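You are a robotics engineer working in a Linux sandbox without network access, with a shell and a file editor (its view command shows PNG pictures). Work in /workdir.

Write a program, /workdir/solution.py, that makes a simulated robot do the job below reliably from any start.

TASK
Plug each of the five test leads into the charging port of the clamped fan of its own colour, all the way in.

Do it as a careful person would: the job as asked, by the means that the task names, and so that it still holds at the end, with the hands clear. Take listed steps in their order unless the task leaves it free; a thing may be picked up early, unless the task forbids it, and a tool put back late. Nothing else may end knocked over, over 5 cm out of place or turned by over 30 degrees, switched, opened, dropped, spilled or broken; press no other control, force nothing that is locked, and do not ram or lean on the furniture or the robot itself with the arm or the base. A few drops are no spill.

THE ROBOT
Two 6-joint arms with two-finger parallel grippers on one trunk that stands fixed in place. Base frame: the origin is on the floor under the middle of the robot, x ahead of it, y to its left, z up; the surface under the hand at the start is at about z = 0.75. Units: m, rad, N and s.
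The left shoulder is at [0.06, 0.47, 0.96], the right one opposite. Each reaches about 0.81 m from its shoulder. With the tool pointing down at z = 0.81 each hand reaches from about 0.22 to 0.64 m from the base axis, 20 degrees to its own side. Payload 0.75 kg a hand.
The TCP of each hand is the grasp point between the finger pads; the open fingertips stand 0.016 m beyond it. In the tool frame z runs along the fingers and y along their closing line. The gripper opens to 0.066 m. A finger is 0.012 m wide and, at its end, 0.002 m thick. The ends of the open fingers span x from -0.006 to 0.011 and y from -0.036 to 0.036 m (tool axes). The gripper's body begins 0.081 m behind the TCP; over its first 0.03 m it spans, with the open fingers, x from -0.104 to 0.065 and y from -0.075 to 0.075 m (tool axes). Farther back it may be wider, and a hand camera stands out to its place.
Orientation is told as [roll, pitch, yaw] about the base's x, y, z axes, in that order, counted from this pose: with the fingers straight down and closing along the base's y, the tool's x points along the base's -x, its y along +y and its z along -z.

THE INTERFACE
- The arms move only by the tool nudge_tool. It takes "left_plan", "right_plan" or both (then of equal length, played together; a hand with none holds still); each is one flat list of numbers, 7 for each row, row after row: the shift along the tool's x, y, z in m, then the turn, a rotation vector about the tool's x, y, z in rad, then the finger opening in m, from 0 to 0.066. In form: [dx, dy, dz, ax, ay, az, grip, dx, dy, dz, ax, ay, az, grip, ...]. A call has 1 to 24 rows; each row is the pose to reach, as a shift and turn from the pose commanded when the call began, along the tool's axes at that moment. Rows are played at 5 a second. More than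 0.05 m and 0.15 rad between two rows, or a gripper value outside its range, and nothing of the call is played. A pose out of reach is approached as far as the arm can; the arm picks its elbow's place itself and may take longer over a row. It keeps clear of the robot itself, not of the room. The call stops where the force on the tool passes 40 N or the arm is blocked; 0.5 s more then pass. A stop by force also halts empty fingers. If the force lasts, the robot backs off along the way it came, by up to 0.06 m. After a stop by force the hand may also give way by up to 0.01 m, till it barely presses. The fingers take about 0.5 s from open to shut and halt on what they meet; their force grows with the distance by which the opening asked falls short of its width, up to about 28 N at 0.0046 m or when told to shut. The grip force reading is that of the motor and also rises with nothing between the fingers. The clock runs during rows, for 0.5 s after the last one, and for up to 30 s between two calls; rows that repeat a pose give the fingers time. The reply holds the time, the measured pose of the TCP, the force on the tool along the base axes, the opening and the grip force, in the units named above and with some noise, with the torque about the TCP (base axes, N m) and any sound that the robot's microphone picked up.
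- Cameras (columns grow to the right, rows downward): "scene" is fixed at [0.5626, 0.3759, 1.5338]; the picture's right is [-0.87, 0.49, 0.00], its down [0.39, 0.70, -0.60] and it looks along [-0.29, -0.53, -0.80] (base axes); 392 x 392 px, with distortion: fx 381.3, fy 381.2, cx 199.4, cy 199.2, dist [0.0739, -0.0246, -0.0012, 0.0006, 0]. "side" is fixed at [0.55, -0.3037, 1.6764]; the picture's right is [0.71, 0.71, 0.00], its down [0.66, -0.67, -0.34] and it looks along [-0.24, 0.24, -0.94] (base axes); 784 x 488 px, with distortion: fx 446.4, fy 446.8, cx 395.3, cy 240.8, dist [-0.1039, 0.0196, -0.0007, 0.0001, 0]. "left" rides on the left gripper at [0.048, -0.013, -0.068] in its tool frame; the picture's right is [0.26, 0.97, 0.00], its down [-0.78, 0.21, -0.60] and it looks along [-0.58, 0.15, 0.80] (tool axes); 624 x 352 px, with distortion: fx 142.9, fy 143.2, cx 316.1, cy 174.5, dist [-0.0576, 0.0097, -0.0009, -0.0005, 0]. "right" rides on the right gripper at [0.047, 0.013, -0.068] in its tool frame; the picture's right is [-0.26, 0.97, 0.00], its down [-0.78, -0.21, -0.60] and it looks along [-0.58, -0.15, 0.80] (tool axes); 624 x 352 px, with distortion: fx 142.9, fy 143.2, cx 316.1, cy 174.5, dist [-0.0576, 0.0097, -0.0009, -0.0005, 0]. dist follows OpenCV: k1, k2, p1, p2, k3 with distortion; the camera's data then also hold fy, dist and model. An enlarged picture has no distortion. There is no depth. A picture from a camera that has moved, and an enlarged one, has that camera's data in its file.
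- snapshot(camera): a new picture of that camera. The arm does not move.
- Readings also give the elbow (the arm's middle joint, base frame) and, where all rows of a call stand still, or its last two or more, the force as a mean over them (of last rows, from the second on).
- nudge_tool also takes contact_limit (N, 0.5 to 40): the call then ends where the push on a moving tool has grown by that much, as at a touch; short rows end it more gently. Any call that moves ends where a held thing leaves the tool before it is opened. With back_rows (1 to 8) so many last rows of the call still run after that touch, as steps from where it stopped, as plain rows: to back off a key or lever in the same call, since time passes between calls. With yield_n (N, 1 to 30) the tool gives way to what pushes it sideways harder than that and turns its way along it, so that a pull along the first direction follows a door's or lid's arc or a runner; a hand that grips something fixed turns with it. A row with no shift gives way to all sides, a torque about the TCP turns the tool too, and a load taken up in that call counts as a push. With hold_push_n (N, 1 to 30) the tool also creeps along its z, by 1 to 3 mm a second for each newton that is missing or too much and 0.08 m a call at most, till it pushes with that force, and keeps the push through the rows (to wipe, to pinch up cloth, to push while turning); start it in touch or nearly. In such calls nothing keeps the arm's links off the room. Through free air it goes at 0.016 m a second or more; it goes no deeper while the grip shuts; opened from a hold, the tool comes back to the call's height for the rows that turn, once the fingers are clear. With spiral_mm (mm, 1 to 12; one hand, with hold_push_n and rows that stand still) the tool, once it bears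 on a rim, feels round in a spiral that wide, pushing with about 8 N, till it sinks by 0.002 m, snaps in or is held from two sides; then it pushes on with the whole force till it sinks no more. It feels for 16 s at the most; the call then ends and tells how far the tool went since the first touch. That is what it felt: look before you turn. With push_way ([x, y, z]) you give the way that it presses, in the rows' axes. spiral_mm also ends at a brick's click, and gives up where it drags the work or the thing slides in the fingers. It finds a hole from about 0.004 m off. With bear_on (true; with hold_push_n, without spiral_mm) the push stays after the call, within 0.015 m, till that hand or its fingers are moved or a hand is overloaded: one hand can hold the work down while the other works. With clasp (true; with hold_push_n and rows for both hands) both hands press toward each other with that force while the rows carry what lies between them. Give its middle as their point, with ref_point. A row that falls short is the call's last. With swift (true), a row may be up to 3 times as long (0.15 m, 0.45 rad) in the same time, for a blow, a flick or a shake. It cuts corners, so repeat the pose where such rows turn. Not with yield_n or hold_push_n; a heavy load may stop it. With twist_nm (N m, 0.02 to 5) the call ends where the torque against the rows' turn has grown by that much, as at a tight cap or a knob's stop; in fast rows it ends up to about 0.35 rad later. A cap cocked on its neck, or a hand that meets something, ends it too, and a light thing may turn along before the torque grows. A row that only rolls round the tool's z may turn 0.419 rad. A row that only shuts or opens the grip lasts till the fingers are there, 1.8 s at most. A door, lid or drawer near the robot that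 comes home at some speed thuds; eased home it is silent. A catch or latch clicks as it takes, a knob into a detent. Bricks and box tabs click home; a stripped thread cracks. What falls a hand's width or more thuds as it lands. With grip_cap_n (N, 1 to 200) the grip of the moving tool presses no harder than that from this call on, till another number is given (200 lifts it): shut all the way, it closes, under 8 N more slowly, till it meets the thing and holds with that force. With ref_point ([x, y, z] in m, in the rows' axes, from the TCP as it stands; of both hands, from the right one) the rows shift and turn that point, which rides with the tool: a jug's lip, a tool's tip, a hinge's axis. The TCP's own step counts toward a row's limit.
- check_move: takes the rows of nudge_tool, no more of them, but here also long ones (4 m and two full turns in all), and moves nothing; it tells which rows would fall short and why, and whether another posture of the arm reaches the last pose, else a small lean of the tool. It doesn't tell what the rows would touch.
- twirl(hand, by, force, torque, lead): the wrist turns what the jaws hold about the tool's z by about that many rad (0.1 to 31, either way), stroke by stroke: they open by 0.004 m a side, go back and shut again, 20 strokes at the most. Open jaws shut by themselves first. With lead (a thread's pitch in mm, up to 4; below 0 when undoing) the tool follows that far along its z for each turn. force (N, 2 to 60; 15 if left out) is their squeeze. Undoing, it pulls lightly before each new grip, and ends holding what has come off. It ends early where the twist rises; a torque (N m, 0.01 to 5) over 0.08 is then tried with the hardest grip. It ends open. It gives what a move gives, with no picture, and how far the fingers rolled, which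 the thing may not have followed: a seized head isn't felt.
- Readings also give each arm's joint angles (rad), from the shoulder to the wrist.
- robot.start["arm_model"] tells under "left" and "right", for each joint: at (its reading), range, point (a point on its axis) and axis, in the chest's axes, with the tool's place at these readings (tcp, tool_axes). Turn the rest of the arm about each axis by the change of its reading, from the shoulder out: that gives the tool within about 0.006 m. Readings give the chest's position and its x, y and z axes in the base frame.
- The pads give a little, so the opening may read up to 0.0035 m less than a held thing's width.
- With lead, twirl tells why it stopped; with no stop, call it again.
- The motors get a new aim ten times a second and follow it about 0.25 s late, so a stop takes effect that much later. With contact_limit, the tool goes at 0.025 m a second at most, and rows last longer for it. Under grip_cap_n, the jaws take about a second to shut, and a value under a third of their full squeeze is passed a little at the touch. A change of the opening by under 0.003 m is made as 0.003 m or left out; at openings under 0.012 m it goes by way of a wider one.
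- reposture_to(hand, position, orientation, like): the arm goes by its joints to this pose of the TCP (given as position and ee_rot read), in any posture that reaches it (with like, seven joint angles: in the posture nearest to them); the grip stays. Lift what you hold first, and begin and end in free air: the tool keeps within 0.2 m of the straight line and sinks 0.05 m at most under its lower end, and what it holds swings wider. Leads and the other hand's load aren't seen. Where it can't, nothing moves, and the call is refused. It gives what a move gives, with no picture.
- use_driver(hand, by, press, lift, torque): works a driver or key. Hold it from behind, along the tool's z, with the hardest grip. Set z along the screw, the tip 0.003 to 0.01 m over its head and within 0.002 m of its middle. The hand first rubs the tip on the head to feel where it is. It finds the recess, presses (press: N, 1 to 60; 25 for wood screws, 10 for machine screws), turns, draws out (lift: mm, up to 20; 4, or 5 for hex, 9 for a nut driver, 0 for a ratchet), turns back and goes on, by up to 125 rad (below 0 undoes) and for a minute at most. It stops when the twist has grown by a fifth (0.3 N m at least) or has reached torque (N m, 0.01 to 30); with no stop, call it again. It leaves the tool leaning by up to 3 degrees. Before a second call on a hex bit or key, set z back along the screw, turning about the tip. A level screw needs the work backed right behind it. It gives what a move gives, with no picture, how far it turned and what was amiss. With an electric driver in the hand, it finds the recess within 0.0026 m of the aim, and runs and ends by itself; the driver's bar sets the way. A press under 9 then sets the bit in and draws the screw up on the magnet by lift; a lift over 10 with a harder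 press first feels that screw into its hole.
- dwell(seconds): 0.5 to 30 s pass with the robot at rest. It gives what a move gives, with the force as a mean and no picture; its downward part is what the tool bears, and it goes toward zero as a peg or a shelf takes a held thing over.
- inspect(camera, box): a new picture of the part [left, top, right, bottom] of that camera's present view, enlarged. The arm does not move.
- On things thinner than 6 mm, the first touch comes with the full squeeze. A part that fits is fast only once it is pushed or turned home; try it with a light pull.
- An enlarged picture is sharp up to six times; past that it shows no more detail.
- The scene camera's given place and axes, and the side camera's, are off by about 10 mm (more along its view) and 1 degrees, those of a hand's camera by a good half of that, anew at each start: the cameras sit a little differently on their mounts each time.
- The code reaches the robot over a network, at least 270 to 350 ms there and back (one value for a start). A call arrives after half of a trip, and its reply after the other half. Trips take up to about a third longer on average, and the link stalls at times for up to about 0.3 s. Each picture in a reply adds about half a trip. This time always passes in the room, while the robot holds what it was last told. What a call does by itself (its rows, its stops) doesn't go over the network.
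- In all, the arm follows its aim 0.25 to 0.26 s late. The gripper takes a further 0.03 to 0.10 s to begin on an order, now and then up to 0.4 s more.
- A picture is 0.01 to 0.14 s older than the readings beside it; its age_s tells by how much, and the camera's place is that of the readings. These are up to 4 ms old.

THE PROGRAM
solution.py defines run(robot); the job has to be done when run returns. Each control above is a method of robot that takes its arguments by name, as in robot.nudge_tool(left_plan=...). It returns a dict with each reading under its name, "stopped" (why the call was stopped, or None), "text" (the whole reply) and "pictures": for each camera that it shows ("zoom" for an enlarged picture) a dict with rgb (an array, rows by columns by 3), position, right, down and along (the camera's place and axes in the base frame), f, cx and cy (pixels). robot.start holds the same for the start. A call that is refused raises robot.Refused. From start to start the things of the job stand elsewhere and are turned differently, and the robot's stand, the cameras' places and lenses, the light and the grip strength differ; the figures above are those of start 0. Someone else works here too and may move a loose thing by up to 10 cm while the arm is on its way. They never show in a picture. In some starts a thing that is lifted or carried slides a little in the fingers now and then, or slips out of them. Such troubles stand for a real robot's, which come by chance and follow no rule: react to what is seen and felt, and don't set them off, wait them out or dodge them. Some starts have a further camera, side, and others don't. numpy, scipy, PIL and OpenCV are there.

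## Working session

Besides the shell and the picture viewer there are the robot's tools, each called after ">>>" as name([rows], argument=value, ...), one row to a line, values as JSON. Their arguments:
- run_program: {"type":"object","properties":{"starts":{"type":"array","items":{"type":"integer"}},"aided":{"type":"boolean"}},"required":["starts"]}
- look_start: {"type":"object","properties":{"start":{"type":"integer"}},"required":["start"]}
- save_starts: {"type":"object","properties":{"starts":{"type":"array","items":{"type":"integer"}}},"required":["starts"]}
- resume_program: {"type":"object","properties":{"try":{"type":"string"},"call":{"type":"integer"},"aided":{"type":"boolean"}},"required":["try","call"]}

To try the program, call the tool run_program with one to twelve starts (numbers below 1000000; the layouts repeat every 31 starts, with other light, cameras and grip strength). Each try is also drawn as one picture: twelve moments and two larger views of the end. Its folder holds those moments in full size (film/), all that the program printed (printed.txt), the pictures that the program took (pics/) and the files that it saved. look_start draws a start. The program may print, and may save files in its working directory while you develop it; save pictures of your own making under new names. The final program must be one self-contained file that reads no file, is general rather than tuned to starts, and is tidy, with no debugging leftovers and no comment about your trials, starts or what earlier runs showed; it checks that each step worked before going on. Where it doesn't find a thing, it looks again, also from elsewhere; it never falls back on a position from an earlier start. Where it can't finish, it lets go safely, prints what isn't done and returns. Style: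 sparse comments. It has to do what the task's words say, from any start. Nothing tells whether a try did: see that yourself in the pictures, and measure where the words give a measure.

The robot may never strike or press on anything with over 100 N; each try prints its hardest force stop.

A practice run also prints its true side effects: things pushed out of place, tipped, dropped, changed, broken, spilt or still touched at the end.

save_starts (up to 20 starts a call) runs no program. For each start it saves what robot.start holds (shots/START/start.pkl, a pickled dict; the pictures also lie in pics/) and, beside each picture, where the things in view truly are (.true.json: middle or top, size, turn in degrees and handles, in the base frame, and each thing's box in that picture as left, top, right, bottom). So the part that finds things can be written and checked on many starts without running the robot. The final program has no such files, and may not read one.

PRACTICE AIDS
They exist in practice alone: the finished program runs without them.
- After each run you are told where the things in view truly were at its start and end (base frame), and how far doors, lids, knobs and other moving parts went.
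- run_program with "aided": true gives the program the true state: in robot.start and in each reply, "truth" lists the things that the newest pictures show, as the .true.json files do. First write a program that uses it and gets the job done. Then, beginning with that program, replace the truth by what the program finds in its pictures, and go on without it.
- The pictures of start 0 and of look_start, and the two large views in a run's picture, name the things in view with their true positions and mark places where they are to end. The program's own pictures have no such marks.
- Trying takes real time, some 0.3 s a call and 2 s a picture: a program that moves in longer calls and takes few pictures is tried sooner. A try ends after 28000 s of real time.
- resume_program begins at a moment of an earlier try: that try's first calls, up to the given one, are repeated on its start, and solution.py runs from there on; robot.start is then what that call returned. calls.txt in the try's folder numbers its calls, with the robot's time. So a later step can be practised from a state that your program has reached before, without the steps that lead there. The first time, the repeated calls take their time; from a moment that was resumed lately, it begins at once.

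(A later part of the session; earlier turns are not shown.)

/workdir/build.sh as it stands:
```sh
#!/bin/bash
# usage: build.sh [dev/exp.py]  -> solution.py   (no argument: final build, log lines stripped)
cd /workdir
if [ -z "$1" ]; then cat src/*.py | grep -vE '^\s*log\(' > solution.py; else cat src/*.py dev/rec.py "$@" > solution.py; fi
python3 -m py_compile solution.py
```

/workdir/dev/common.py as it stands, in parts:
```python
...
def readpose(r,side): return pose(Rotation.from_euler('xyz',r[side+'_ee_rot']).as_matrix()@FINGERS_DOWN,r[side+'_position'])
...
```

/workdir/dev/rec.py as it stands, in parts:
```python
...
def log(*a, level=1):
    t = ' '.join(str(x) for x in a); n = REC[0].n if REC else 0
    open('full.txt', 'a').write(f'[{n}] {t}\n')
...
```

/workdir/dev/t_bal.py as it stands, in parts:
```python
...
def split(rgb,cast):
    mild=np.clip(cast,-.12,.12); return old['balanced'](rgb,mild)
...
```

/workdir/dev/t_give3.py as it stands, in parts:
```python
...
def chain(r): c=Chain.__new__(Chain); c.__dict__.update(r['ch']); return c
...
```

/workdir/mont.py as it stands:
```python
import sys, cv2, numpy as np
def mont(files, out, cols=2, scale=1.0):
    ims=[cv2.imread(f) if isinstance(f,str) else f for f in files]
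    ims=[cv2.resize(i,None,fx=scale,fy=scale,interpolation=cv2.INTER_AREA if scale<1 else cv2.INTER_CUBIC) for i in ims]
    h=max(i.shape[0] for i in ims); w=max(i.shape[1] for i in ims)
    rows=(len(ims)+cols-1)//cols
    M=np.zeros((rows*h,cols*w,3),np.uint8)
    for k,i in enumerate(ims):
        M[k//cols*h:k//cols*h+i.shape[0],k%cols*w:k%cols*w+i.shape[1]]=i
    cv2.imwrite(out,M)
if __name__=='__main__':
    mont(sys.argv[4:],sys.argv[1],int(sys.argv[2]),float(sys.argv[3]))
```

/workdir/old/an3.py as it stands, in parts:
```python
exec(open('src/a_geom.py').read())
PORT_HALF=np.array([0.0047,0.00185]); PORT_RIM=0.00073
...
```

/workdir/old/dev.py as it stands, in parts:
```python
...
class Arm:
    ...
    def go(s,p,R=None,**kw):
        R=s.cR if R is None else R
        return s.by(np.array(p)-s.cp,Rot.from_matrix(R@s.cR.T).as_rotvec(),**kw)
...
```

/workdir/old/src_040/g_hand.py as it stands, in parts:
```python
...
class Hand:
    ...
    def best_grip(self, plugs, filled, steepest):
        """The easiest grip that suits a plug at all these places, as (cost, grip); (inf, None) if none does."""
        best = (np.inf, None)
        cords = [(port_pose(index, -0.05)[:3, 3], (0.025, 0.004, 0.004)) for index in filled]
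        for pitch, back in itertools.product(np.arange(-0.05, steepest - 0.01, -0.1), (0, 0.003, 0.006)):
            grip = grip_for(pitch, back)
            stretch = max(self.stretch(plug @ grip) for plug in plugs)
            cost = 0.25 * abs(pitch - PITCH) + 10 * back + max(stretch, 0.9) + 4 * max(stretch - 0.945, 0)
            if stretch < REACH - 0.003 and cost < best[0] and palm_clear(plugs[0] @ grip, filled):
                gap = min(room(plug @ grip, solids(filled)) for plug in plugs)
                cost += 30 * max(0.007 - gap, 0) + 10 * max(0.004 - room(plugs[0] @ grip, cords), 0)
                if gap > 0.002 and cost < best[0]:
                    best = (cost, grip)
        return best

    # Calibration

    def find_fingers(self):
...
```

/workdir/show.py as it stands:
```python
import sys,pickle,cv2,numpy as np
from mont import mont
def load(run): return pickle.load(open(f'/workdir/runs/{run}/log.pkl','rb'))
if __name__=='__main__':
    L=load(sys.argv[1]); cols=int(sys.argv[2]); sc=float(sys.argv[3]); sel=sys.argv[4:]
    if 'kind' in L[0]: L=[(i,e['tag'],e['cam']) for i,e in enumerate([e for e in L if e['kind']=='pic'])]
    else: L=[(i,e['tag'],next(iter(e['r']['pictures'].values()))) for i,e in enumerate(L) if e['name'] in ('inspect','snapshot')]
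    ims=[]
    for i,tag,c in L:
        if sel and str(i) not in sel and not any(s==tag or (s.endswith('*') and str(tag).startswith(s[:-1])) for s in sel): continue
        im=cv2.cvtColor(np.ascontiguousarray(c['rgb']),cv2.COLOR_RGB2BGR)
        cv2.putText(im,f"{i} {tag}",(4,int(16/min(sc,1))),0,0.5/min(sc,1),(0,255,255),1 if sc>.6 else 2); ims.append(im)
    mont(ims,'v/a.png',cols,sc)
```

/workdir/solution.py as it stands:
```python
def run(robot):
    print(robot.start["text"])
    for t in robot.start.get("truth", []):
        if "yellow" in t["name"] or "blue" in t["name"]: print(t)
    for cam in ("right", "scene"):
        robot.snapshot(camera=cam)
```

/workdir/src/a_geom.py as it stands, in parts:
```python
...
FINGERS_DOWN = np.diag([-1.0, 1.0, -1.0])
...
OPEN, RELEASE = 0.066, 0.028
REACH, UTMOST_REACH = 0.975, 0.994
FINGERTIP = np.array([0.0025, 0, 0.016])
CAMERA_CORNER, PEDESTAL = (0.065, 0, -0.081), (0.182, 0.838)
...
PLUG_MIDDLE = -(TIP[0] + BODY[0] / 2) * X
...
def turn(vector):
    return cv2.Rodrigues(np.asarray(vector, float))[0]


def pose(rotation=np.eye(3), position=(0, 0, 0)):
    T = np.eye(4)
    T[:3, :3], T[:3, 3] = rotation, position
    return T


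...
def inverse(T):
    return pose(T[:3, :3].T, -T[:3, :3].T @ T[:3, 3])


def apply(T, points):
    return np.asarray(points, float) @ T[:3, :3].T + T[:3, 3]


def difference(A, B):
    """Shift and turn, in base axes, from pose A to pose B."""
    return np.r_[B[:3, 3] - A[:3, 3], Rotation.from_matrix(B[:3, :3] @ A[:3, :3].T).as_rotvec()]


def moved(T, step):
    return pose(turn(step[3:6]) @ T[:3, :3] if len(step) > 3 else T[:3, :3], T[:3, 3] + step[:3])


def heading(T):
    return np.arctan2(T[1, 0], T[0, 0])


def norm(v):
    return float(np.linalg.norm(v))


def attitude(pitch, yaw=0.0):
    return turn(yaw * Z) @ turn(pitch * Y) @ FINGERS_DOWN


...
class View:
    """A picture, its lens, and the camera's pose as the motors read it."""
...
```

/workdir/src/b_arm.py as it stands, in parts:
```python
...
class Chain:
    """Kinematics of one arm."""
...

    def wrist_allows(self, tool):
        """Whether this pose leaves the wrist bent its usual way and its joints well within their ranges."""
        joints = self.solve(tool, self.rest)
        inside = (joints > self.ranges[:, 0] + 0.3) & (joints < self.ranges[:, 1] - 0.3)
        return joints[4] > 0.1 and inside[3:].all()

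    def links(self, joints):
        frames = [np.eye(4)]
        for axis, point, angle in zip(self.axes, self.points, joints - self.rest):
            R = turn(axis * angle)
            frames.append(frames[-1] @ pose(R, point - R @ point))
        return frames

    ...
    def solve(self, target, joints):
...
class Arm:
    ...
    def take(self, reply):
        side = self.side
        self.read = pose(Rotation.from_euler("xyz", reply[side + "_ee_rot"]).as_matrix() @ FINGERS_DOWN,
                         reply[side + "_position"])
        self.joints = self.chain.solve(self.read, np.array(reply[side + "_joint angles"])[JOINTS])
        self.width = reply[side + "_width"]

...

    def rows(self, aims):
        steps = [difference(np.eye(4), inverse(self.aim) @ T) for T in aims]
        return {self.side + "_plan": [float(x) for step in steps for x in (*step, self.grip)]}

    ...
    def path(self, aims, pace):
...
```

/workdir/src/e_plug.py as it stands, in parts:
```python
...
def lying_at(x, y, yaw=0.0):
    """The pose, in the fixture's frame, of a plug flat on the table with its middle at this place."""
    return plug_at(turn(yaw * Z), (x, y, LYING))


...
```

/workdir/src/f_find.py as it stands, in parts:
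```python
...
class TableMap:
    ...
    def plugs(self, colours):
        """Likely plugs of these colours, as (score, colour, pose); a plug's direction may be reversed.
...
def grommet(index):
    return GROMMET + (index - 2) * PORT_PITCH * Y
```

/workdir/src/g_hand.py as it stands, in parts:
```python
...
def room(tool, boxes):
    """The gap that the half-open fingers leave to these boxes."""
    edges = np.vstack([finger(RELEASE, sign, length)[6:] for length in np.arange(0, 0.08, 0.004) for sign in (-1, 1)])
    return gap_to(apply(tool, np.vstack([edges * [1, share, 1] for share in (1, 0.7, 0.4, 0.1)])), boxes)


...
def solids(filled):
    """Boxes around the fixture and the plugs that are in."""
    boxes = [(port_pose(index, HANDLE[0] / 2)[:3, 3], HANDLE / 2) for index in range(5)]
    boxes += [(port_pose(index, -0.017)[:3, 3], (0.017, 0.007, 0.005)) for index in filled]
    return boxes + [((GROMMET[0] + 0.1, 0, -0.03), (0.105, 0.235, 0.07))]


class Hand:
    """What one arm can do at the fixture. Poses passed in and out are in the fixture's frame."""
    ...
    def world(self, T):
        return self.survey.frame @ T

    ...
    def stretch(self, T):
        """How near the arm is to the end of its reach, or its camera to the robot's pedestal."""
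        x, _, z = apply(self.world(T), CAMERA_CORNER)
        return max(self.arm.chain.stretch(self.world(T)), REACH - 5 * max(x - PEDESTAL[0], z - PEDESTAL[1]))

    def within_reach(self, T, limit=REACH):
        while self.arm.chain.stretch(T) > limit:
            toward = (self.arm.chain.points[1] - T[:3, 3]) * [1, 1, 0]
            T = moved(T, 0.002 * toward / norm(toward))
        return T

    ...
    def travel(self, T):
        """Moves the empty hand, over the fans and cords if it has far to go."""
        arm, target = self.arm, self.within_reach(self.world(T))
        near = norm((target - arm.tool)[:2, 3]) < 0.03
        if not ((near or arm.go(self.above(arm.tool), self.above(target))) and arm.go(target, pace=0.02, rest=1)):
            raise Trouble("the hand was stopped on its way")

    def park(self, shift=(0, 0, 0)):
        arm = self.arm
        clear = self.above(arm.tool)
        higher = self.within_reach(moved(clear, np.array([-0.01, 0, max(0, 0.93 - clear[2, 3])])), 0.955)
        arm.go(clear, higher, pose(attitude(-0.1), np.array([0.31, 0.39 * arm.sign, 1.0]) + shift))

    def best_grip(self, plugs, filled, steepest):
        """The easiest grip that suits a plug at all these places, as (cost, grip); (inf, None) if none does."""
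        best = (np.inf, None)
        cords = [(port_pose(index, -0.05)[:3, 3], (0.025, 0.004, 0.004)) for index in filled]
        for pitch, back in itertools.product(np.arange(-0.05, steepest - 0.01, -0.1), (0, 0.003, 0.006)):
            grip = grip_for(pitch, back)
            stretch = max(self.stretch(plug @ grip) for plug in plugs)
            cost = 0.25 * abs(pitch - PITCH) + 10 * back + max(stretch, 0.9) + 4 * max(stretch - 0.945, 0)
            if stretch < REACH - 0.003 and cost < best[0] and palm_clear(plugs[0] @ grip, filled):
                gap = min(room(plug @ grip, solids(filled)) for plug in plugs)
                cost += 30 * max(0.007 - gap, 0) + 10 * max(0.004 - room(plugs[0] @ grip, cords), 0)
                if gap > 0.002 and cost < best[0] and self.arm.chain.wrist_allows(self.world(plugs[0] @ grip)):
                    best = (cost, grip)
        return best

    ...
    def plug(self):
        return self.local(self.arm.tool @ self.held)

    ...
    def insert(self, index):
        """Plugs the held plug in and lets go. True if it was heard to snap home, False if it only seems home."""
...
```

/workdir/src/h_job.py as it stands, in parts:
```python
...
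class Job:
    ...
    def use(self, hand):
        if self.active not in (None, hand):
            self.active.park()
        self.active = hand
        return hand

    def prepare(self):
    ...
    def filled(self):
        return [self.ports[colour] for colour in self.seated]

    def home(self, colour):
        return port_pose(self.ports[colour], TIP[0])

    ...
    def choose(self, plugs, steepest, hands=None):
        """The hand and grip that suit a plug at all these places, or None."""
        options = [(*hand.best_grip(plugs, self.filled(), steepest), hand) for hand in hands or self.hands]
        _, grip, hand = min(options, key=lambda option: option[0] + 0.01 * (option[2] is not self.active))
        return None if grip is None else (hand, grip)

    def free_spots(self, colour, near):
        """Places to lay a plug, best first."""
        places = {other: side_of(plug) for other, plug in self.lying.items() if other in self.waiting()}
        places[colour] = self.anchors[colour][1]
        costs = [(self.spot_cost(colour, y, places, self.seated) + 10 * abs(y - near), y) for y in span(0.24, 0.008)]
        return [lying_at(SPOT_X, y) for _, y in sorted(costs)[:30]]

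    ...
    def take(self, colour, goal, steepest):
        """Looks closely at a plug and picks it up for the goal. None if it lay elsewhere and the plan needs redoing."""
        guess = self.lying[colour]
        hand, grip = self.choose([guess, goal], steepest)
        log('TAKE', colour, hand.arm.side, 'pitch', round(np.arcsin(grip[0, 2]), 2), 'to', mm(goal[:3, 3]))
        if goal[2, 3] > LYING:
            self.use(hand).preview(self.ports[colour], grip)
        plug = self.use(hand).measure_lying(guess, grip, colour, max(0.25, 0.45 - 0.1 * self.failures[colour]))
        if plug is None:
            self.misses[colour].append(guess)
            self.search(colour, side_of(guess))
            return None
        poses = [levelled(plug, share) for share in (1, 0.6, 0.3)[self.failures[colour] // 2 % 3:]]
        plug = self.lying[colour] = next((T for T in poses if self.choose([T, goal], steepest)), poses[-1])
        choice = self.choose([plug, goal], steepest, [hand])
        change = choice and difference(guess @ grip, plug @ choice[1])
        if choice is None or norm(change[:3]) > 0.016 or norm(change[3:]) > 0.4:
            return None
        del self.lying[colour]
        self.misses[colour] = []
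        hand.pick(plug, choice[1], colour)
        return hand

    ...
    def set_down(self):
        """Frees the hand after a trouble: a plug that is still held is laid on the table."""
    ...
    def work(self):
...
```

```bash
cd /workdir && cp old/solution_061.py solution.py && cat dev/common.py | head -40; cat runs/062_start527/pics/346_zoom.json; echo; python3 - <<'P'
import pickle,numpy as np
L=pickle.load(open('/workdir/runs/060_start563/log.pkl','rb'))
m=L[0]['r']['arm_model']['right']
for k,v in m.items(): print(k,np.round(v,3).tolist())
P
```

```text
import sys,glob,pickle,time
sys.path.insert(0,'/workdir')
for _f in sorted(glob.glob('/workdir/src/*.py')): exec(compile(open(_f).read(),_f,'exec'))
from show import load
from mont import mont
np.set_printoptions(precision=4,suppress=True,linewidth=170)
def readpose(r,side): return pose(Rotation.from_euler('xyz',r[side+'_ee_rot']).as_matrix()@FINGERS_DOWN,r[side+'_position'])
def bgr(v,gamma=1.0): return cv2.cvtColor((255*(np.clip(v.rgb if hasattr(v,'rgb') else v,0,255)/255)**gamma).astype(np.uint8),cv2.COLOR_RGB2BGR)
def poly(im,uv,col=(0,0,255),closed=True): cv2.polylines(im,[np.round(np.asarray(uv)*16).astype(np.int32)],closed,col,1,16,4)
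def dots(im,uv,col=(0,0,255),r=1):
    for p in np.reshape(uv,(-1,2)): cv2.circle(im,tuple(np.round(p*16).astype(int).tolist()),int(r*16),col,-1,16,4)
def label(im,t,y=18,s=0.6): cv2.putText(im,t,(4,y),0,s,(0,255,255),1,16)
_s=open('/workdir/dev/rec.py').read(); exec(_s[:_s.index('_look = Arm.look')])
def pics(run,tags=None):
    return [(i,e) for i,e in enumerate(load(run)) if e['name'] in ('inspect','snapshot') and (tags is None or e['tag'] in tags)]
def pview(e): return View(next(iter(e['r']['pictures'].values())))
def state(run,name='state.pkl'):
    st=undump(open(f'/workdir/runs/{run}/{name}','rb').read()); P=[pview(e) for i,e in pics(run)]
    def fill(o):
        if isinstance(o,View):
            for p in P:
                if np.allclose(p.read,o.read,atol=1e-7) and np.allclose(p.c,o.c) and np.allclose(p.f,o.f): o.rgb=p.rgb; P.remove(p); break
        elif isinstance(o,(list,tuple)):
            for x in o: fill(x)
    for v in st.values(): fill(v)
    if 'S' in st: st['S'].arm=st['A']
    return st
def draw_plug(v,T,blockers=(),k=2,size=(460,540),gamma=1.0):
    im=cv2.resize(bgr(v,gamma),None,fx=k,fy=k,interpolation=cv2.INTER_CUBIC); p,n=plug_edges(v,T,4); uv=v.project(apply(T,p))
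    dots(im,uv[clear_of(blockers,uv,2)]*k+(k-1)/2,(0,0,255),1)
    return cv2.getRectSubPix(im,size,tuple(map(float,v.project(apply(T,(-.016,0,0)))*k)))
def cast_of(r,s):
    v=View(r['pictures'][s]); v.width=r[s+'_width']; return colour_cast(v,inverse(readpose(r,s))@v.read)
def shots(runs,tags):
    import os
    for run in runs:
        f=f'/workdir/runs/{run}/ctx.pkl'; C=pickle.load(open(f,'rb')) if os.path.exists(f) else {}
        P0=load(run)[0]['r']['pictures']; cast={s:cast_of(load(run)[0]['r'],s) for s in ('left','right') if s in P0}
        for i,e in pics(run,tags):
            c=C.get(i) or e.get('ctx')
{"position": [0.2875, -0.3286, 0.8225], "right": [-0.3876, 0.9142, 0.119], "down": [0.4667, 0.0832, 0.8805], "along": [0.795, 0.3968, -0.4589], "f": 838.2, "cx": 342.5, "cy": 287.9, "age_s": 0.047}
at [1.056, 0.285, 0.0, 1.121, 0.001, 1.755, 1.049]
range [[-3.054, 3.054], [-1.815, 1.222], [0.0, 0.0], [0.035, 3.107], [-3.054, 3.054], [-1.833, 2.199], [-3.054, 3.054]]
point [[0.06, -0.47, -0.048], [0.06, -0.47, 0.0], [0.06, -0.47, 0.0], [0.13, -0.347, 0.271], [0.227, -0.175, 0.304], [0.275, -0.089, 0.32], [0.274, -0.091, 0.215]]
axis [[0.0, 0.0, 1.0], [-0.871, 0.492, 0.0], [0.0, 0.0, 0.0], [-0.871, 0.492, 0.0], [0.485, 0.859, 0.163], [-0.871, 0.492, 0.001], [-0.011, -0.017, -1.0]]Traceback (most recent call last):
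  File "<stdin>", line 4, in <module>
    return _wrapfunc(a, 'round', decimals=decimals, out=out)
    return _wrapit(obj, method, *args, **kwds)
    result = getattr(arr, method)(*args, **kwds)
numpy._core._exceptions._UFuncOutputCastingError: Cannot cast ufunc 'multiply' output from dtype('float64') to dtype('bool') with casting rule 'same_kind'
```

```bash
cd /workdir && cat > dev/t_527.py <<'P'
from dev.common import *
import json
S=load('060_start563')[0]['r']; ch=Chain(S,'right')
mount=inverse(readpose(S,'right'))@View(S['pictures']['right']).read
for n in (313,323,333,337,346,377,494,501,530,570,609,650,691,733):
    j=json.load(open(f'/workdir/runs/062_start527/pics/{n}_zoom.json'))
    C=pose(Rotation.from_matrix(np.array([j['right'],j['down'],j['along']]).T).as_matrix(),j['position'])
    T=C@inverse(mount); q=ch.solve(T,ch.rest)
    print(n,T[:3,3].round(3),Rotation.from_matrix(T[:3,:3]@FINGERS_DOWN).as_euler('xyz').round(2),q.round(2),round(ch.stretch(T),3))
P
python3 -m dev.t_527; sed -n '470,560p' runs/062_start527/calls.txt | awk '{printf "%s:%s%s ", $1, $2, ($4=="inspect"?"*":"")}'
```

```text
313 [ 0.327 -0.308  0.796] [ 0.05 -0.43 -0.42] [ 0.79  0.21  2.43 -0.96  0.47  2.06] 0.436
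323 [ 0.34  -0.314  0.786] [ 0.04 -0.52 -0.48] [ 0.8   0.29  2.41 -1.15  0.54  2.31] 0.448
333 [ 0.366 -0.093  0.832] [ 0.04 -0.26 -0.02] [ 0.97  0.52  1.65 -0.27  0.82  1.15] 0.748
337 [ 0.352 -0.287  0.8  ] [ 0.02 -0.29  0.56] [ 0.55  0.21  2.34  0.06  0.3  -0.07] 0.477
346 [ 0.354 -0.294  0.782] [ 0.01 -0.47  0.63] [ 0.5   0.25  2.48  2.24  0.08 -2.36] 0.418
377 [ 0.352 -0.301  0.79 ] [ 0.01 -0.49  0.52] [ 0.52  0.21  2.51 -0.05 -0.08  0.05] 0.4
494 [ 0.355 -0.109  0.826] [-0.03 -0.34 -0.02] [ 1.01  0.5   1.73 -0.42  0.82  1.32] 0.722
501 [ 0.341 -0.304  0.814] [-0.02 -0.33  0.53] [ 0.55  0.12  2.43 -0.08  0.27  0.09] 0.438
530 [ 0.335 -0.277  0.857] [-0.03 -0.34  0.62] [ 0.63  0.    2.37 -0.09  0.44  0.1 ] 0.466
570 [ 0.333 -0.28   0.855] [-0.04 -0.33  0.61] [ 0.63  0.    2.37 -0.1   0.44  0.11] 0.464
609 [ 0.336 -0.278  0.856] [-0.03 -0.33  0.61] [ 0.63  0.01  2.36 -0.09  0.44  0.09] 0.469
650 [ 0.337 -0.278  0.857] [-0.03 -0.33  0.61] [ 0.63  0.01  2.35 -0.08  0.46  0.09] 0.473
691 [ 0.327 -0.283  0.863] [-0.02 -0.44  0.6 ] [ 0.62 -0.08  2.47 -0.08  0.3   0.1 ] 0.419
733 [ 0.339 -0.28   0.857] [-0.03 -0.34  0.61] [ 0.62  0.01  2.36 -0.09  0.44  0.09] 0.47
470:681.1 471:681.6* 472:684.6 473:685.7 474:687.0 475:688.1 476:689.2 477:690.3 478:691.4 479:691.9* 480:694.0 481:695.0 482:696.1 483:697.2 484:698.3 485:699.4 486:700.4 487:701.5 488:702.6 489:703.8 490:705.1 491:706.2 492:707.4 493:708.6 494:709.8 495:710.9 496:712.0 497:713.1 498:714.3 499:715.4 500:716.5 501:717.6 502:718.8 503:719.8 504:720.9 505:722.1 506:724.4 507:724.8* 508:727.9 509:729.6 510:729.9* 511:732.9 512:734.0 513:735.3 514:736.4 515:737.6 516:738.7 517:739.8 518:740.2* 519:741.9 520:743.0 521:744.0 522:745.1 523:746.2 524:747.3 525:748.5 526:749.6 527:750.8 528:751.9 529:753.2 530:754.4 531:755.5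 532:756.5 533:757.6 534:758.7 535:759.7 536:760.9 537:762.0 538:763.1 539:764.3 540:765.4 541:766.4 542:767.5 543:768.6 544:770.9 545:771.3* 546:774.6 547:776.4 548:776.8* 549:779.9 550:780.9 551:782.2 552:783.3 553:784.5 554:785.6 555:786.7 556:787.1* 557:788.8 558:789.8 559:790.9 560:792.1 
```

```bash
cd /workdir && cat > dev/t_bend.py <<'P'
from dev.common import *
import os
rows=[]
for d in sorted(glob.glob('/workdir/runs/0[456]*/log.pkl')):
    run=d.split('/')[-2]
    if not run.startswith(('047','049','050','051','057','060')): continue
    L=load(run); out=[]
    for s in ('left','right'):
        q=np.array([e['r'][s+'_joint angles'] for e in L if s+'_joint angles' in e['r']])
        out+= [q[:,5].min(), np.abs(q[:,4]).max(), np.abs(q[:,6]).max()]
    print(run,len(L),np.round(out,2))
P
timeout 100 python3 -m dev.t_bend | awk '{print}' | head -70; sed -n 1,30p dev/t_plan.py
```

```text
047_start106 319 [0.46 0.55 1.32 0.46 1.29 2.19]
047_start129 359 [0.52 0.55 1.28 0.56 0.96 2.11]
047_start137 320 [0.46 0.56 1.28 0.46 1.3  2.19]
047_start160 329 [0.51 0.55 1.27 0.54 0.96 2.11]
047_start168 322 [0.48 0.56 1.28 0.46 1.26 2.18]
047_start36 326 [0.51 0.55 1.77 0.55 0.94 2.11]
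047_start75 319 [0.48 0.55 1.28 0.46 1.24 2.16]
047_start98 344 [0.52 0.55 1.27 0.53 0.95 2.11]
049_start24 327 [0.29 1.15 2.12 0.52 1.   2.17]
049_start310 327 [0.77 0.75 1.52 0.2  1.03 2.21]
049_start311 321 [0.63 0.81 1.78 0.28 1.31 2.49]
049_start312 319 [0.47 0.88 1.67 0.38 0.73 1.7 ]
049_start313 323 [0.67 0.53 1.32 0.38 0.6  1.47]
049_start314 326 [0.56 0.57 1.31 0.41 0.86 2.06]
049_start316 326 [0.48 0.57 1.41 0.42 1.21 2.03]
049_start317 298 [0.65 0.56 1.55 0.26 1.06 1.88]
049_start318 320 [0.64 0.59 1.79 0.47 0.72 1.93]
049_start319 322 [0.52 0.58 1.5  0.39 1.02 2.01]
049_start320 319 [0.5  0.57 1.8  0.48 0.8  1.86]
049_start321 320 [0.61 0.53 1.51 0.44 0.63 1.77]
050_start123456 311 [0.72 0.53 1.7  0.26 0.71 1.71]
050_start322 324 [0.74 0.53 1.12 0.39 0.65 1.41]
050_start324 312 [0.73 0.5  1.67 0.3  0.68 1.72]
050_start325 324 [0.61 0.5  1.38 0.34 0.69 1.51]
050_start326 327 [0.84 0.65 1.54 0.22 1.14 1.76]
050_start327 317 [0.66 0.58 1.48 0.35 0.81 1.54]
050_start328 320 [0.52 0.69 1.75 0.41 0.72 2.2 ]
050_start329 314 [0.61 0.61 1.43 0.41 0.72 1.74]
050_start5021 298 [0.62 0.81 1.66 0.35 0.96 1.89]
050_start70012 310 [0.68 0.51 1.68 0.31 0.67 1.74]
050_start777777 326 [0.51 0.7  1.75 0.41 0.72 2.2 ]
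050_start999983 320 [0.84 0.7  1.56 0.23 1.1  1.72]
051_start129 323 [0.52 0.55 1.28 0.55 0.95 2.1 ]
051_start325 323 [0.62 0.5  1.38 0.34 0.72 1.51]
051_start328 325 [0.5  0.68 1.77 0.39 0.74 2.22]
051_start5021 297 [0.62 0.78 1.66 0.34 1.01 1.93]
051_start70012 312 [0.74 0.51 1.72 0.31 0.67 1.71]
051_start98 346 [0.52 0.55 1.27 0.55 0.94 2.12]
057_start501 331 [0.51 0.54 1.45 0.54 0.96 2.12]
057_start539 324 [0.74 0.55 1.12 0.39 0.7  1.48]
057_start540 339 [0.47 0.93 1.75 0.47 1.26 2.15]
057_start548 317 [0.48 0.55 1.3  0.52 1.15 2.17]
057_start553 323 [0.44 0.73 1.49 0.54 0.94 2.12]
057_start563 609 [0.52 0.55 1.26 0.09 2.38 3.08]
057_start579 322 [0.5  0.55 1.29 0.52 1.16 2.17]
057_start594 331 [0.51 0.55 1.62 0.55 0.95 2.11]
060_start501 331 [0.52 0.54 1.45 0.54 0.96 2.11]
060_start563 327 [0.51 0.55 1.26 0.55 0.97 2.1 ]
060_start633 328 [0.47 0.55 1.27 0.47 1.28 2.18]
060_start641 326 [0.51 0.56 1.28 0.51 1.14 2.16]
060_start646 324 [0.4  0.8  1.56 0.56 0.93 2.12]
060_start656 332 [0.52 0.54 1.26 0.54 0.96 2.1 ]
060_start664 328 [0.47 0.56 1.27 0.5  1.26 2.16]
060_start672 320 [0.51 0.58 1.29 0.52 1.15 2.15]
060_start677 327 [0.41 0.8  1.56 0.54 0.89 2.14]
060_start687 327 [0.51 0.55 1.27 0.55 0.95 2.12]
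from dev.common import *
s=load('040_start98')[0]['r']
class R: start=s; Refused=KeyError
class Sv: pass
rng=np.random.default_rng(int(sys.argv[1]) if len(sys.argv)>1 else 0)
def log(*a,**k): pass
def sim(x,y):
    job=Job(R); out=[]
    for h in job.hands: h.survey=Sv(); h.survey.frame=pose(position=(x,y,.8165)); h.park=lambda:None
    job.ports=dict(blue=0,white=1,yellow=2,black=3,pink=4)
    job.anchors={c:grommet(i) for i,c in enumerate('yellow blue white pink black'.split())}
    true={c:lying_at(rng.uniform(-.085,-.005),a[1]-rng.uniform(0.0,.07)+.01-.01*0,rng.uniform(-.14,.14)) for c,a in job.anchors.items()}
    job.lying=dict(true)
    def take(colour,goal,steepest):
        hand,grip=job.choose([job.lying.pop(colour),goal],steepest); job.use(hand)
        out.append(f"{colour[:3]}{hand.arm.side[0].upper()}{'' if goal[2,3]>-.01 else '>%d'%(goal[1,3]*1000)}({hand.stretch(true[colour]@grip)*100:.0f},{hand.stretch(goal@grip)*100:.0f})")
        true[colour]=goal; hand.lay_down=hand.bring=lambda *a:None; return hand
    job.take=take; job.search=lambda c,y:job.lying.__setitem__(c,true[c]); job.insert=lambda *a:None
    job.confirm=lambda c:job.seated.add(c) or True
    globals()['print']=lambda t:out.append('!'+t[:3])
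    g=Job.attempt.__globals__; g['print']=lambda t:out.append('!'+t[:3]); g['log']=log
    t=time.time()
    for _ in range(60):
        if not job.step(): break
    sys.stdout.write(f"{x} {y} {len(job.seated)} {time.time()-t:.0f}s "+' '.join(out)+'\n')
for x in (.353,.403,.453,.503):
    for y in (-.1,-.05,0,.05,.1): sim(x,y)
```

```bash
cd /workdir && python3 - <<'P'
from dev.ed import *
import re
s=open('src/b_arm.py').read()
a=s.index('    def wrist_allows'); b=s.index('    def links')
s=s[:a]+s[b:]
s=s.replace('''    def rows(self, aims):''','''    def least_bend(self, tools):
        """The wrist's least bend on its way through these poses; zero if one of its joints comes near its end."""
        path, (low, high) = [self.chain.rest], self.chain.ranges[3:].T
        for tool in tools:
            path.append(self.chain.solve(tool, path[-1]))
        wrist = (np.array(path) - self.offsets)[1:, 3:]
        return wrist[:, 1].min() * np.all((wrist > low + 0.3) & (wrist < high - 0.3))

    def flipped(self):
        return self.joints[4] < 0 or abs(self.joints[3]) > 2.4

    def reposture(self, target):
        """Goes to a pose by the joints, so that the wrist is bent its usual way again."""
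        like = np.insert(self.chain.solve(target, self.chain.rest), 2, 0)
        angles = Rotation.from_matrix(target[:3, :3] @ FINGERS_DOWN).as_euler("xyz")
        self.take(self.robot.reposture_to(hand=self.side, position=target[:3, 3].tolist(), orientation=angles.tolist(),
                                          like=like.tolist()))
        self.aim, self.followed, self.load = target, self.joints, np.zeros(6)

    def rows(self, aims):''')
open('src/b_arm.py','w').write(s)
sub('g_hand.py','''                if gap > 0.002 and cost < best[0] and self.arm.chain.wrist_allows(self.world(plugs[0] @ grip)):
                    best = (cost, grip)
''','''                if gap > 0.002 and cost < best[0]:
                    bend = self.arm.least_bend(self.world(plug @ grip) for plug in turning)
                    cost += 0.4 * max(0.3 - bend, 0)
                    if bend > LEAST_BEND and cost < best[0]:
                        best = (cost, grip)
''')
sub('g_hand.py','''        for pitch, back in itertools.product(np.arange(-0.05''','''        twisted = difference(pose(position=plugs[0][:3, 3]), plugs[0])
        turning = [moved(plugs[0], share * twisted) for share in np.linspace(-1, 0, 2 + int(4 * norm(twisted)))]
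        for pitch, back in itertools.product(np.arange(-0.05''')
sub('a_geom.py',"REACH, UTMOST_REACH = 0.975, 0.994\n","REACH, UTMOST_REACH, LEAST_BEND = 0.975, 0.994, 0.18\n")
P
cat > dev/t_fall.py <<'P'
from dev.common import *
s=load('060_start563')[0]['r']
class R: start=s; Refused=KeyError
class Sv: pass
rng=np.random.default_rng(0)
job=Job(R); G=Hand.best_grip.__globals__
def rolled(plug,r): return plug@pose(turn(r*X))
def setup(x,y,colour):
    for h in job.hands: h.survey=Sv(); h.survey.frame=pose(position=(x,y,.8165))
    job.ports=dict(blue=0,white=1,yellow=2,black=3,pink=4)
    job.anchors={c:grommet(i) for i,c in enumerate('yellow blue white pink black'.split())}
    job.seated=set(job.ports)-{colour}
def show(plug,goal,st):
    c=job.choose([plug]+goal,st)
    if c is None: return None
    h,g=c; return h.arm.side,round(np.arcsin(g[0,2]),2),round(h.arm.least_bend([h.world(lying_at(*apply(plug,PLUG_MIDDLE)[:2])@g),h.world(plug@g)]),2),round(room(plug@g,solids(job.filled()))*1000,1)
if __name__=='__main__':
    setup(.403+.006,-.1,'yellow')
    for x,y,yaw in ((.369,-.282,.66),(.38,-.298,.7)):
        p=lying_at(x-.409,y+.1,yaw)
        for lb in (-9,.18):
            G['LEAST_BEND']=lb
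            print(lb,[(r,show(rolled(p,r),[job.home('yellow')],-.65)) for r in (0,.25,-.25)])
    n=0; ok=np.zeros(4); t=time.time()
    for k in range(150):
        x,y=rng.choice([.359,.409,.459]),rng.choice([-.1,-.05,0,.05]); colour=rng.choice(['yellow','yellow','pink','blue','white','black']); setup(x,y,colour)
        if colour not in('yellow','pink'): job.seated={c for c in job.seated if rng.random()<.4}-{'yellow'}
        p=lying_at(rng.uniform(-.09,-.015),job.anchors[colour][1]+rng.uniform(-.08,.03),rng.uniform(-1.1,1.1))
        G['LEAST_BEND']=-9; a=show(p,[],-.75) is not None
        G['LEAST_BEND']=.18; b=show(p,[],-.75) is not None
        c=b or any(show(rolled(p,r),[],-.75) for r in (.25,-.25))
        d=c or any(show(rolled(p,r),[],-.75) for r in (.4,-.4))
        ok+=[a,b,c,d]; n+=1
        if not d: print(x,y,colour,apply(p,PLUG_MIDDLE)[:2].round(3),round(heading(p),2),a)
    print(ok/n,time.time()-t)
P
python3 -m dev.t_fall
```

```text
-9 [(0, ('right', np.float64(0.25), np.float64(0.27), np.float64(7.0))), (0.25, ('right', np.float64(0.55), np.float64(0.0), np.float64(16.5))), (-0.25, ('right', np.float64(0.35), np.float64(0.26), np.float64(9.0)))]
0.18 [(0, ('right', np.float64(0.25), np.float64(0.27), np.float64(7.0))), (0.25, None), (-0.25, ('right', np.float64(0.35), np.float64(0.26), np.float64(9.0)))]
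-9 [(0, ('right', np.float64(0.35), np.float64(0.16), np.float64(9.4))), (0.25, ('right', np.float64(0.45), np.float64(-0.4), np.float64(14.0))), (-0.25, ('right', np.float64(0.55), np.float64(0.33), np.float64(16.3)))]
0.18 [(0, ('right', np.float64(0.25), np.float64(0.29), np.float64(8.3))), (0.25, None), (-0.25, ('right', np.float64(0.55), np.float64(0.33), np.float64(16.3)))]
[0.94   0.9133 0.9867 1.    ] 23.80678677558899
```

```bash
cd /workdir && python3 - <<'P'
from dev.ed import *
sub('g_hand.py','''        arm, target = self.arm, self.within_reach(self.world(T))
        near =''','''        arm, target = self.arm, self.within_reach(self.world(T))
        if arm.flipped():
            self.park()
        near =''')
sub('g_hand.py','''        arm.go(clear, higher, pose(attitude(-0.1), np.array([0.31, 0.39 * arm.sign, 1.0]) + shift))
''','''        aside = pose(attitude(-0.1), np.array([0.31, 0.39 * arm.sign, 1.0]) + shift)
        arm.go(clear, higher, aside)
        if arm.flipped():
            log('TROUBLE flipped', arm.joints.round(2), arm.read[:3, 3])
            arm.reposture(aside)
''')
sub('h_job.py','''    def free_spots(self, colour, near):''','''    def graspable(self, plug):
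        """The pose to grip a plug by: its own if a hand can, or else a rolled one that the fingers will turn it to."""
        poses = (plug @ pose(turn(roll * X)) for roll in (0, 0.25, -0.25, 0.4, -0.4))
        return next((T for T in poses if self.choose([T], -0.75)), plug)

    def free_spots(self, colour, near):''')
sub('h_job.py','''        plug = self.lying[colour] = next((T for T in poses if self.choose([T, goal], steepest)), poses[-1])
''','''        suitable = (T for T in poses if self.choose([T, goal], steepest))
        plug = self.lying[colour] = self.graspable(next(suitable, poses[-1]))
''')
sub('h_job.py','''        plug = self.lying[colour]
        if self.choose([plug, goal], steepest):
            return self.take''','''        plug = self.lying[colour] = self.graspable(self.lying[colour])
        if self.choose([plug, goal], steepest):
            return self.take''')
P
cat > dev/e10.py <<'P'
# experiment: flip the wrist in free air, then do the job with leaning grips only
def main(R):
    job = Job(R); job.prepare()
    n = int(abs(R.start['left_position'][0]) * 1e4) % 2
    hand = job.use(job.hands[1]); arm = hand.arm; hand.park()
    P = (0.32, -0.3, 0.93); az = np.arctan2(P[1] + 0.47, P[0] - 0.06)
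    for pitch, yaw in ([(-0.3, az), (-1.1, az), (-1.1, az - 0.6), (-0.35, 0)] if n else [(-0.3, az - .3), (-1.1, az - .3), (-1.1, az + 0.5), (-0.35, az + .5), (-.35, 0)]):
        arm.go(pose(attitude(pitch, yaw), P), rest=1); log('TROUBLE wrist', pitch, round(yaw, 2), arm.joints.round(2), arm.flipped())
    leans = itertools.cycle([0.25, -0.4, 0.4, -0.25, 0.25]); chosen = {}
    graspable = Job.graspable
    def leaning(self, plug):
        colour = sys._getframe(1).f_locals['colour']
        if abs(plug[2, 1]) > 0.2 or self.failures[colour]: return graspable(self, plug)
        key = (colour, len(self.seated))
        if key not in chosen: chosen[key] = next(leans)
        for r in (chosen[key], -chosen[key]):
            T = plug @ pose(turn(r * X))
            if self.choose([T, self.home(colour)], -0.65):
                if sys._getframe(1).f_code.co_name == 'take': log('TROUBLE lean', colour, r)
                return T
        return graspable(self, plug)
    Job.graspable = leaning
    job.prepare = lambda: None
    job.work(); job.set_down(); job.active.park(); print(n, job.seated)
P
./build.sh dev/e10.py
```

```text
(no output)
```

>>> run_program(starts=[527,526,513], aided=true)

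```text
start 527: the program ran to its end; ended at 727 s after 452 calls; force stops 2, the hardest at 45 N; side effects: none; picture: runs/064_start527/film.png
truly, at the start (base frame, m): black test lead middle [0.352, 0.086, 0.753]; black plug middle [0.348, 0.068, 0.754], turned -86.0 degrees; pink test lead middle [0.351, -0.006, 0.753]; pink plug middle [0.348, -0.033, 0.754], turned -86.0 degrees; white test lead middle [0.351, -0.095, 0.753]; white plug middle [0.348, -0.134, 0.754], turned -94.0 degrees; blue test lead middle [0.355, -0.18, 0.753]; blue plug middle [0.36, -0.218, 0.754], turned -90.0 degrees; yellow test lead middle [0.359, -0.237, 0.753]; yellow plug middle [0.376, -0.251, 0.754], turned -93.0 degrees
truly, at the end (base frame, m): black test lead middle [0.371, 0.034, 0.791]; black plug middle [0.391, -0.02, 0.817], turned -90.0 degrees; pink test lead middle [0.381, 0.051, 0.784]; pink plug middle [0.391, 0.06, 0.817], turned -90.0 degrees; white test lead middle [0.37, -0.127, 0.786]; white plug middle [0.391, -0.18, 0.817], turned -90.0 degrees; blue test lead middle [0.371, -0.214, 0.788]; blue plug middle [0.391, -0.26, 0.817], turned -90.0 degrees; yellow test lead middle [0.392, -0.159, 0.773]; yellow plug middle [0.391, -0.1, 0.817], turned -90.0 degrees
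yellow lead: the hand was stopped
blue lead: the fingers did not close on the plug
0 {'yellow', 'white', 'pink', 'black', 'blue'}

start 526: the program ran to its end; ended at 600 s after 374 calls; force stops 0; side effects: none; picture: runs/064_start526/film.png
truly, at the start (base frame, m): black test lead middle [0.298, 0.143, 0.753]; black plug middle [0.273, 0.122, 0.754], turned -95.0 degrees; pink test lead middle [0.312, 0.04, 0.753]; pink plug middle [0.334, 0.011, 0.754], turned -91.0 degrees; white test lead middle [0.312, -0.046, 0.753]; white plug middle [0.336, -0.083, 0.754], turned -98.0 degrees; blue test lead middle [0.301, -0.128, 0.753]; blue plug middle [0.297, -0.163, 0.754], turned -85.0 degrees; yellow test lead middle [0.3, -0.219, 0.753]; yellow plug middle [0.287, -0.267, 0.754], turned -90.0 degrees
truly, at the end (base frame, m): black test lead middle [0.321, 0.088, 0.79]; black plug middle [0.34, 0.03, 0.817], turned -90.0 degrees; pink test lead middle [0.33, 0.104, 0.779]; pink plug middle [0.341, 0.11, 0.817], turned -90.0 degrees; white test lead middle [0.32, -0.075, 0.788]; white plug middle [0.341, -0.13, 0.817], turned -90.0 degrees; blue test lead middle [0.321, -0.155, 0.792]; blue plug middle [0.341, -0.21, 0.817], turned -90.0 degrees; yellow test lead middle [0.34, -0.11, 0.777]; yellow plug middle [0.34, -0.05, 0.817], turned -89.0 degrees
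0 {'pink', 'blue', 'white', 'black', 'yellow'}

start 513: the program ran to its end; ended at 545 s after 366 calls; force stops 0; side effects: none; picture: runs/064_start513/film.png
truly, at the start (base frame, m): black test lead middle [0.351, 0.178, 0.753]; black plug middle [0.345, 0.152, 0.754], turned -89.0 degrees; pink test lead middle [0.36, 0.111, 0.753]; pink plug middle [0.373, 0.094, 0.754], turned -91.0 degrees; white test lead middle [0.355, -0.001, 0.753]; white plug middle [0.36, -0.037, 0.754], turned -82.0 degrees; blue test lead middle [0.348, -0.055, 0.753]; blue plug middle [0.331, -0.074, 0.754], turned -96.0 degrees; yellow test lead middle [0.352, -0.165, 0.753]; yellow plug middle [0.349, -0.203, 0.754], turned -82.0 degrees
truly, at the end (base frame, m): black test lead middle [0.371, 0.134, 0.791]; black plug middle [0.391, 0.08, 0.817], turned -90.0 degrees; pink test lead middle [0.38, 0.153, 0.782]; pink plug middle [0.391, 0.16, 0.817], turned -90.0 degrees; white test lead middle [0.371, -0.026, 0.79]; white plug middle [0.391, -0.08, 0.817], turned -90.0 degrees; blue test lead middle [0.373, -0.112, 0.784]; blue plug middle [0.391, -0.16, 0.816], turned -90.0 degrees; yellow test lead middle [0.39, -0.06, 0.776]; yellow plug middle [0.391, 0.0, 0.817], turned -90.0 degrees
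0 {'yellow', 'blue', 'white', 'pink', 'black'}
```

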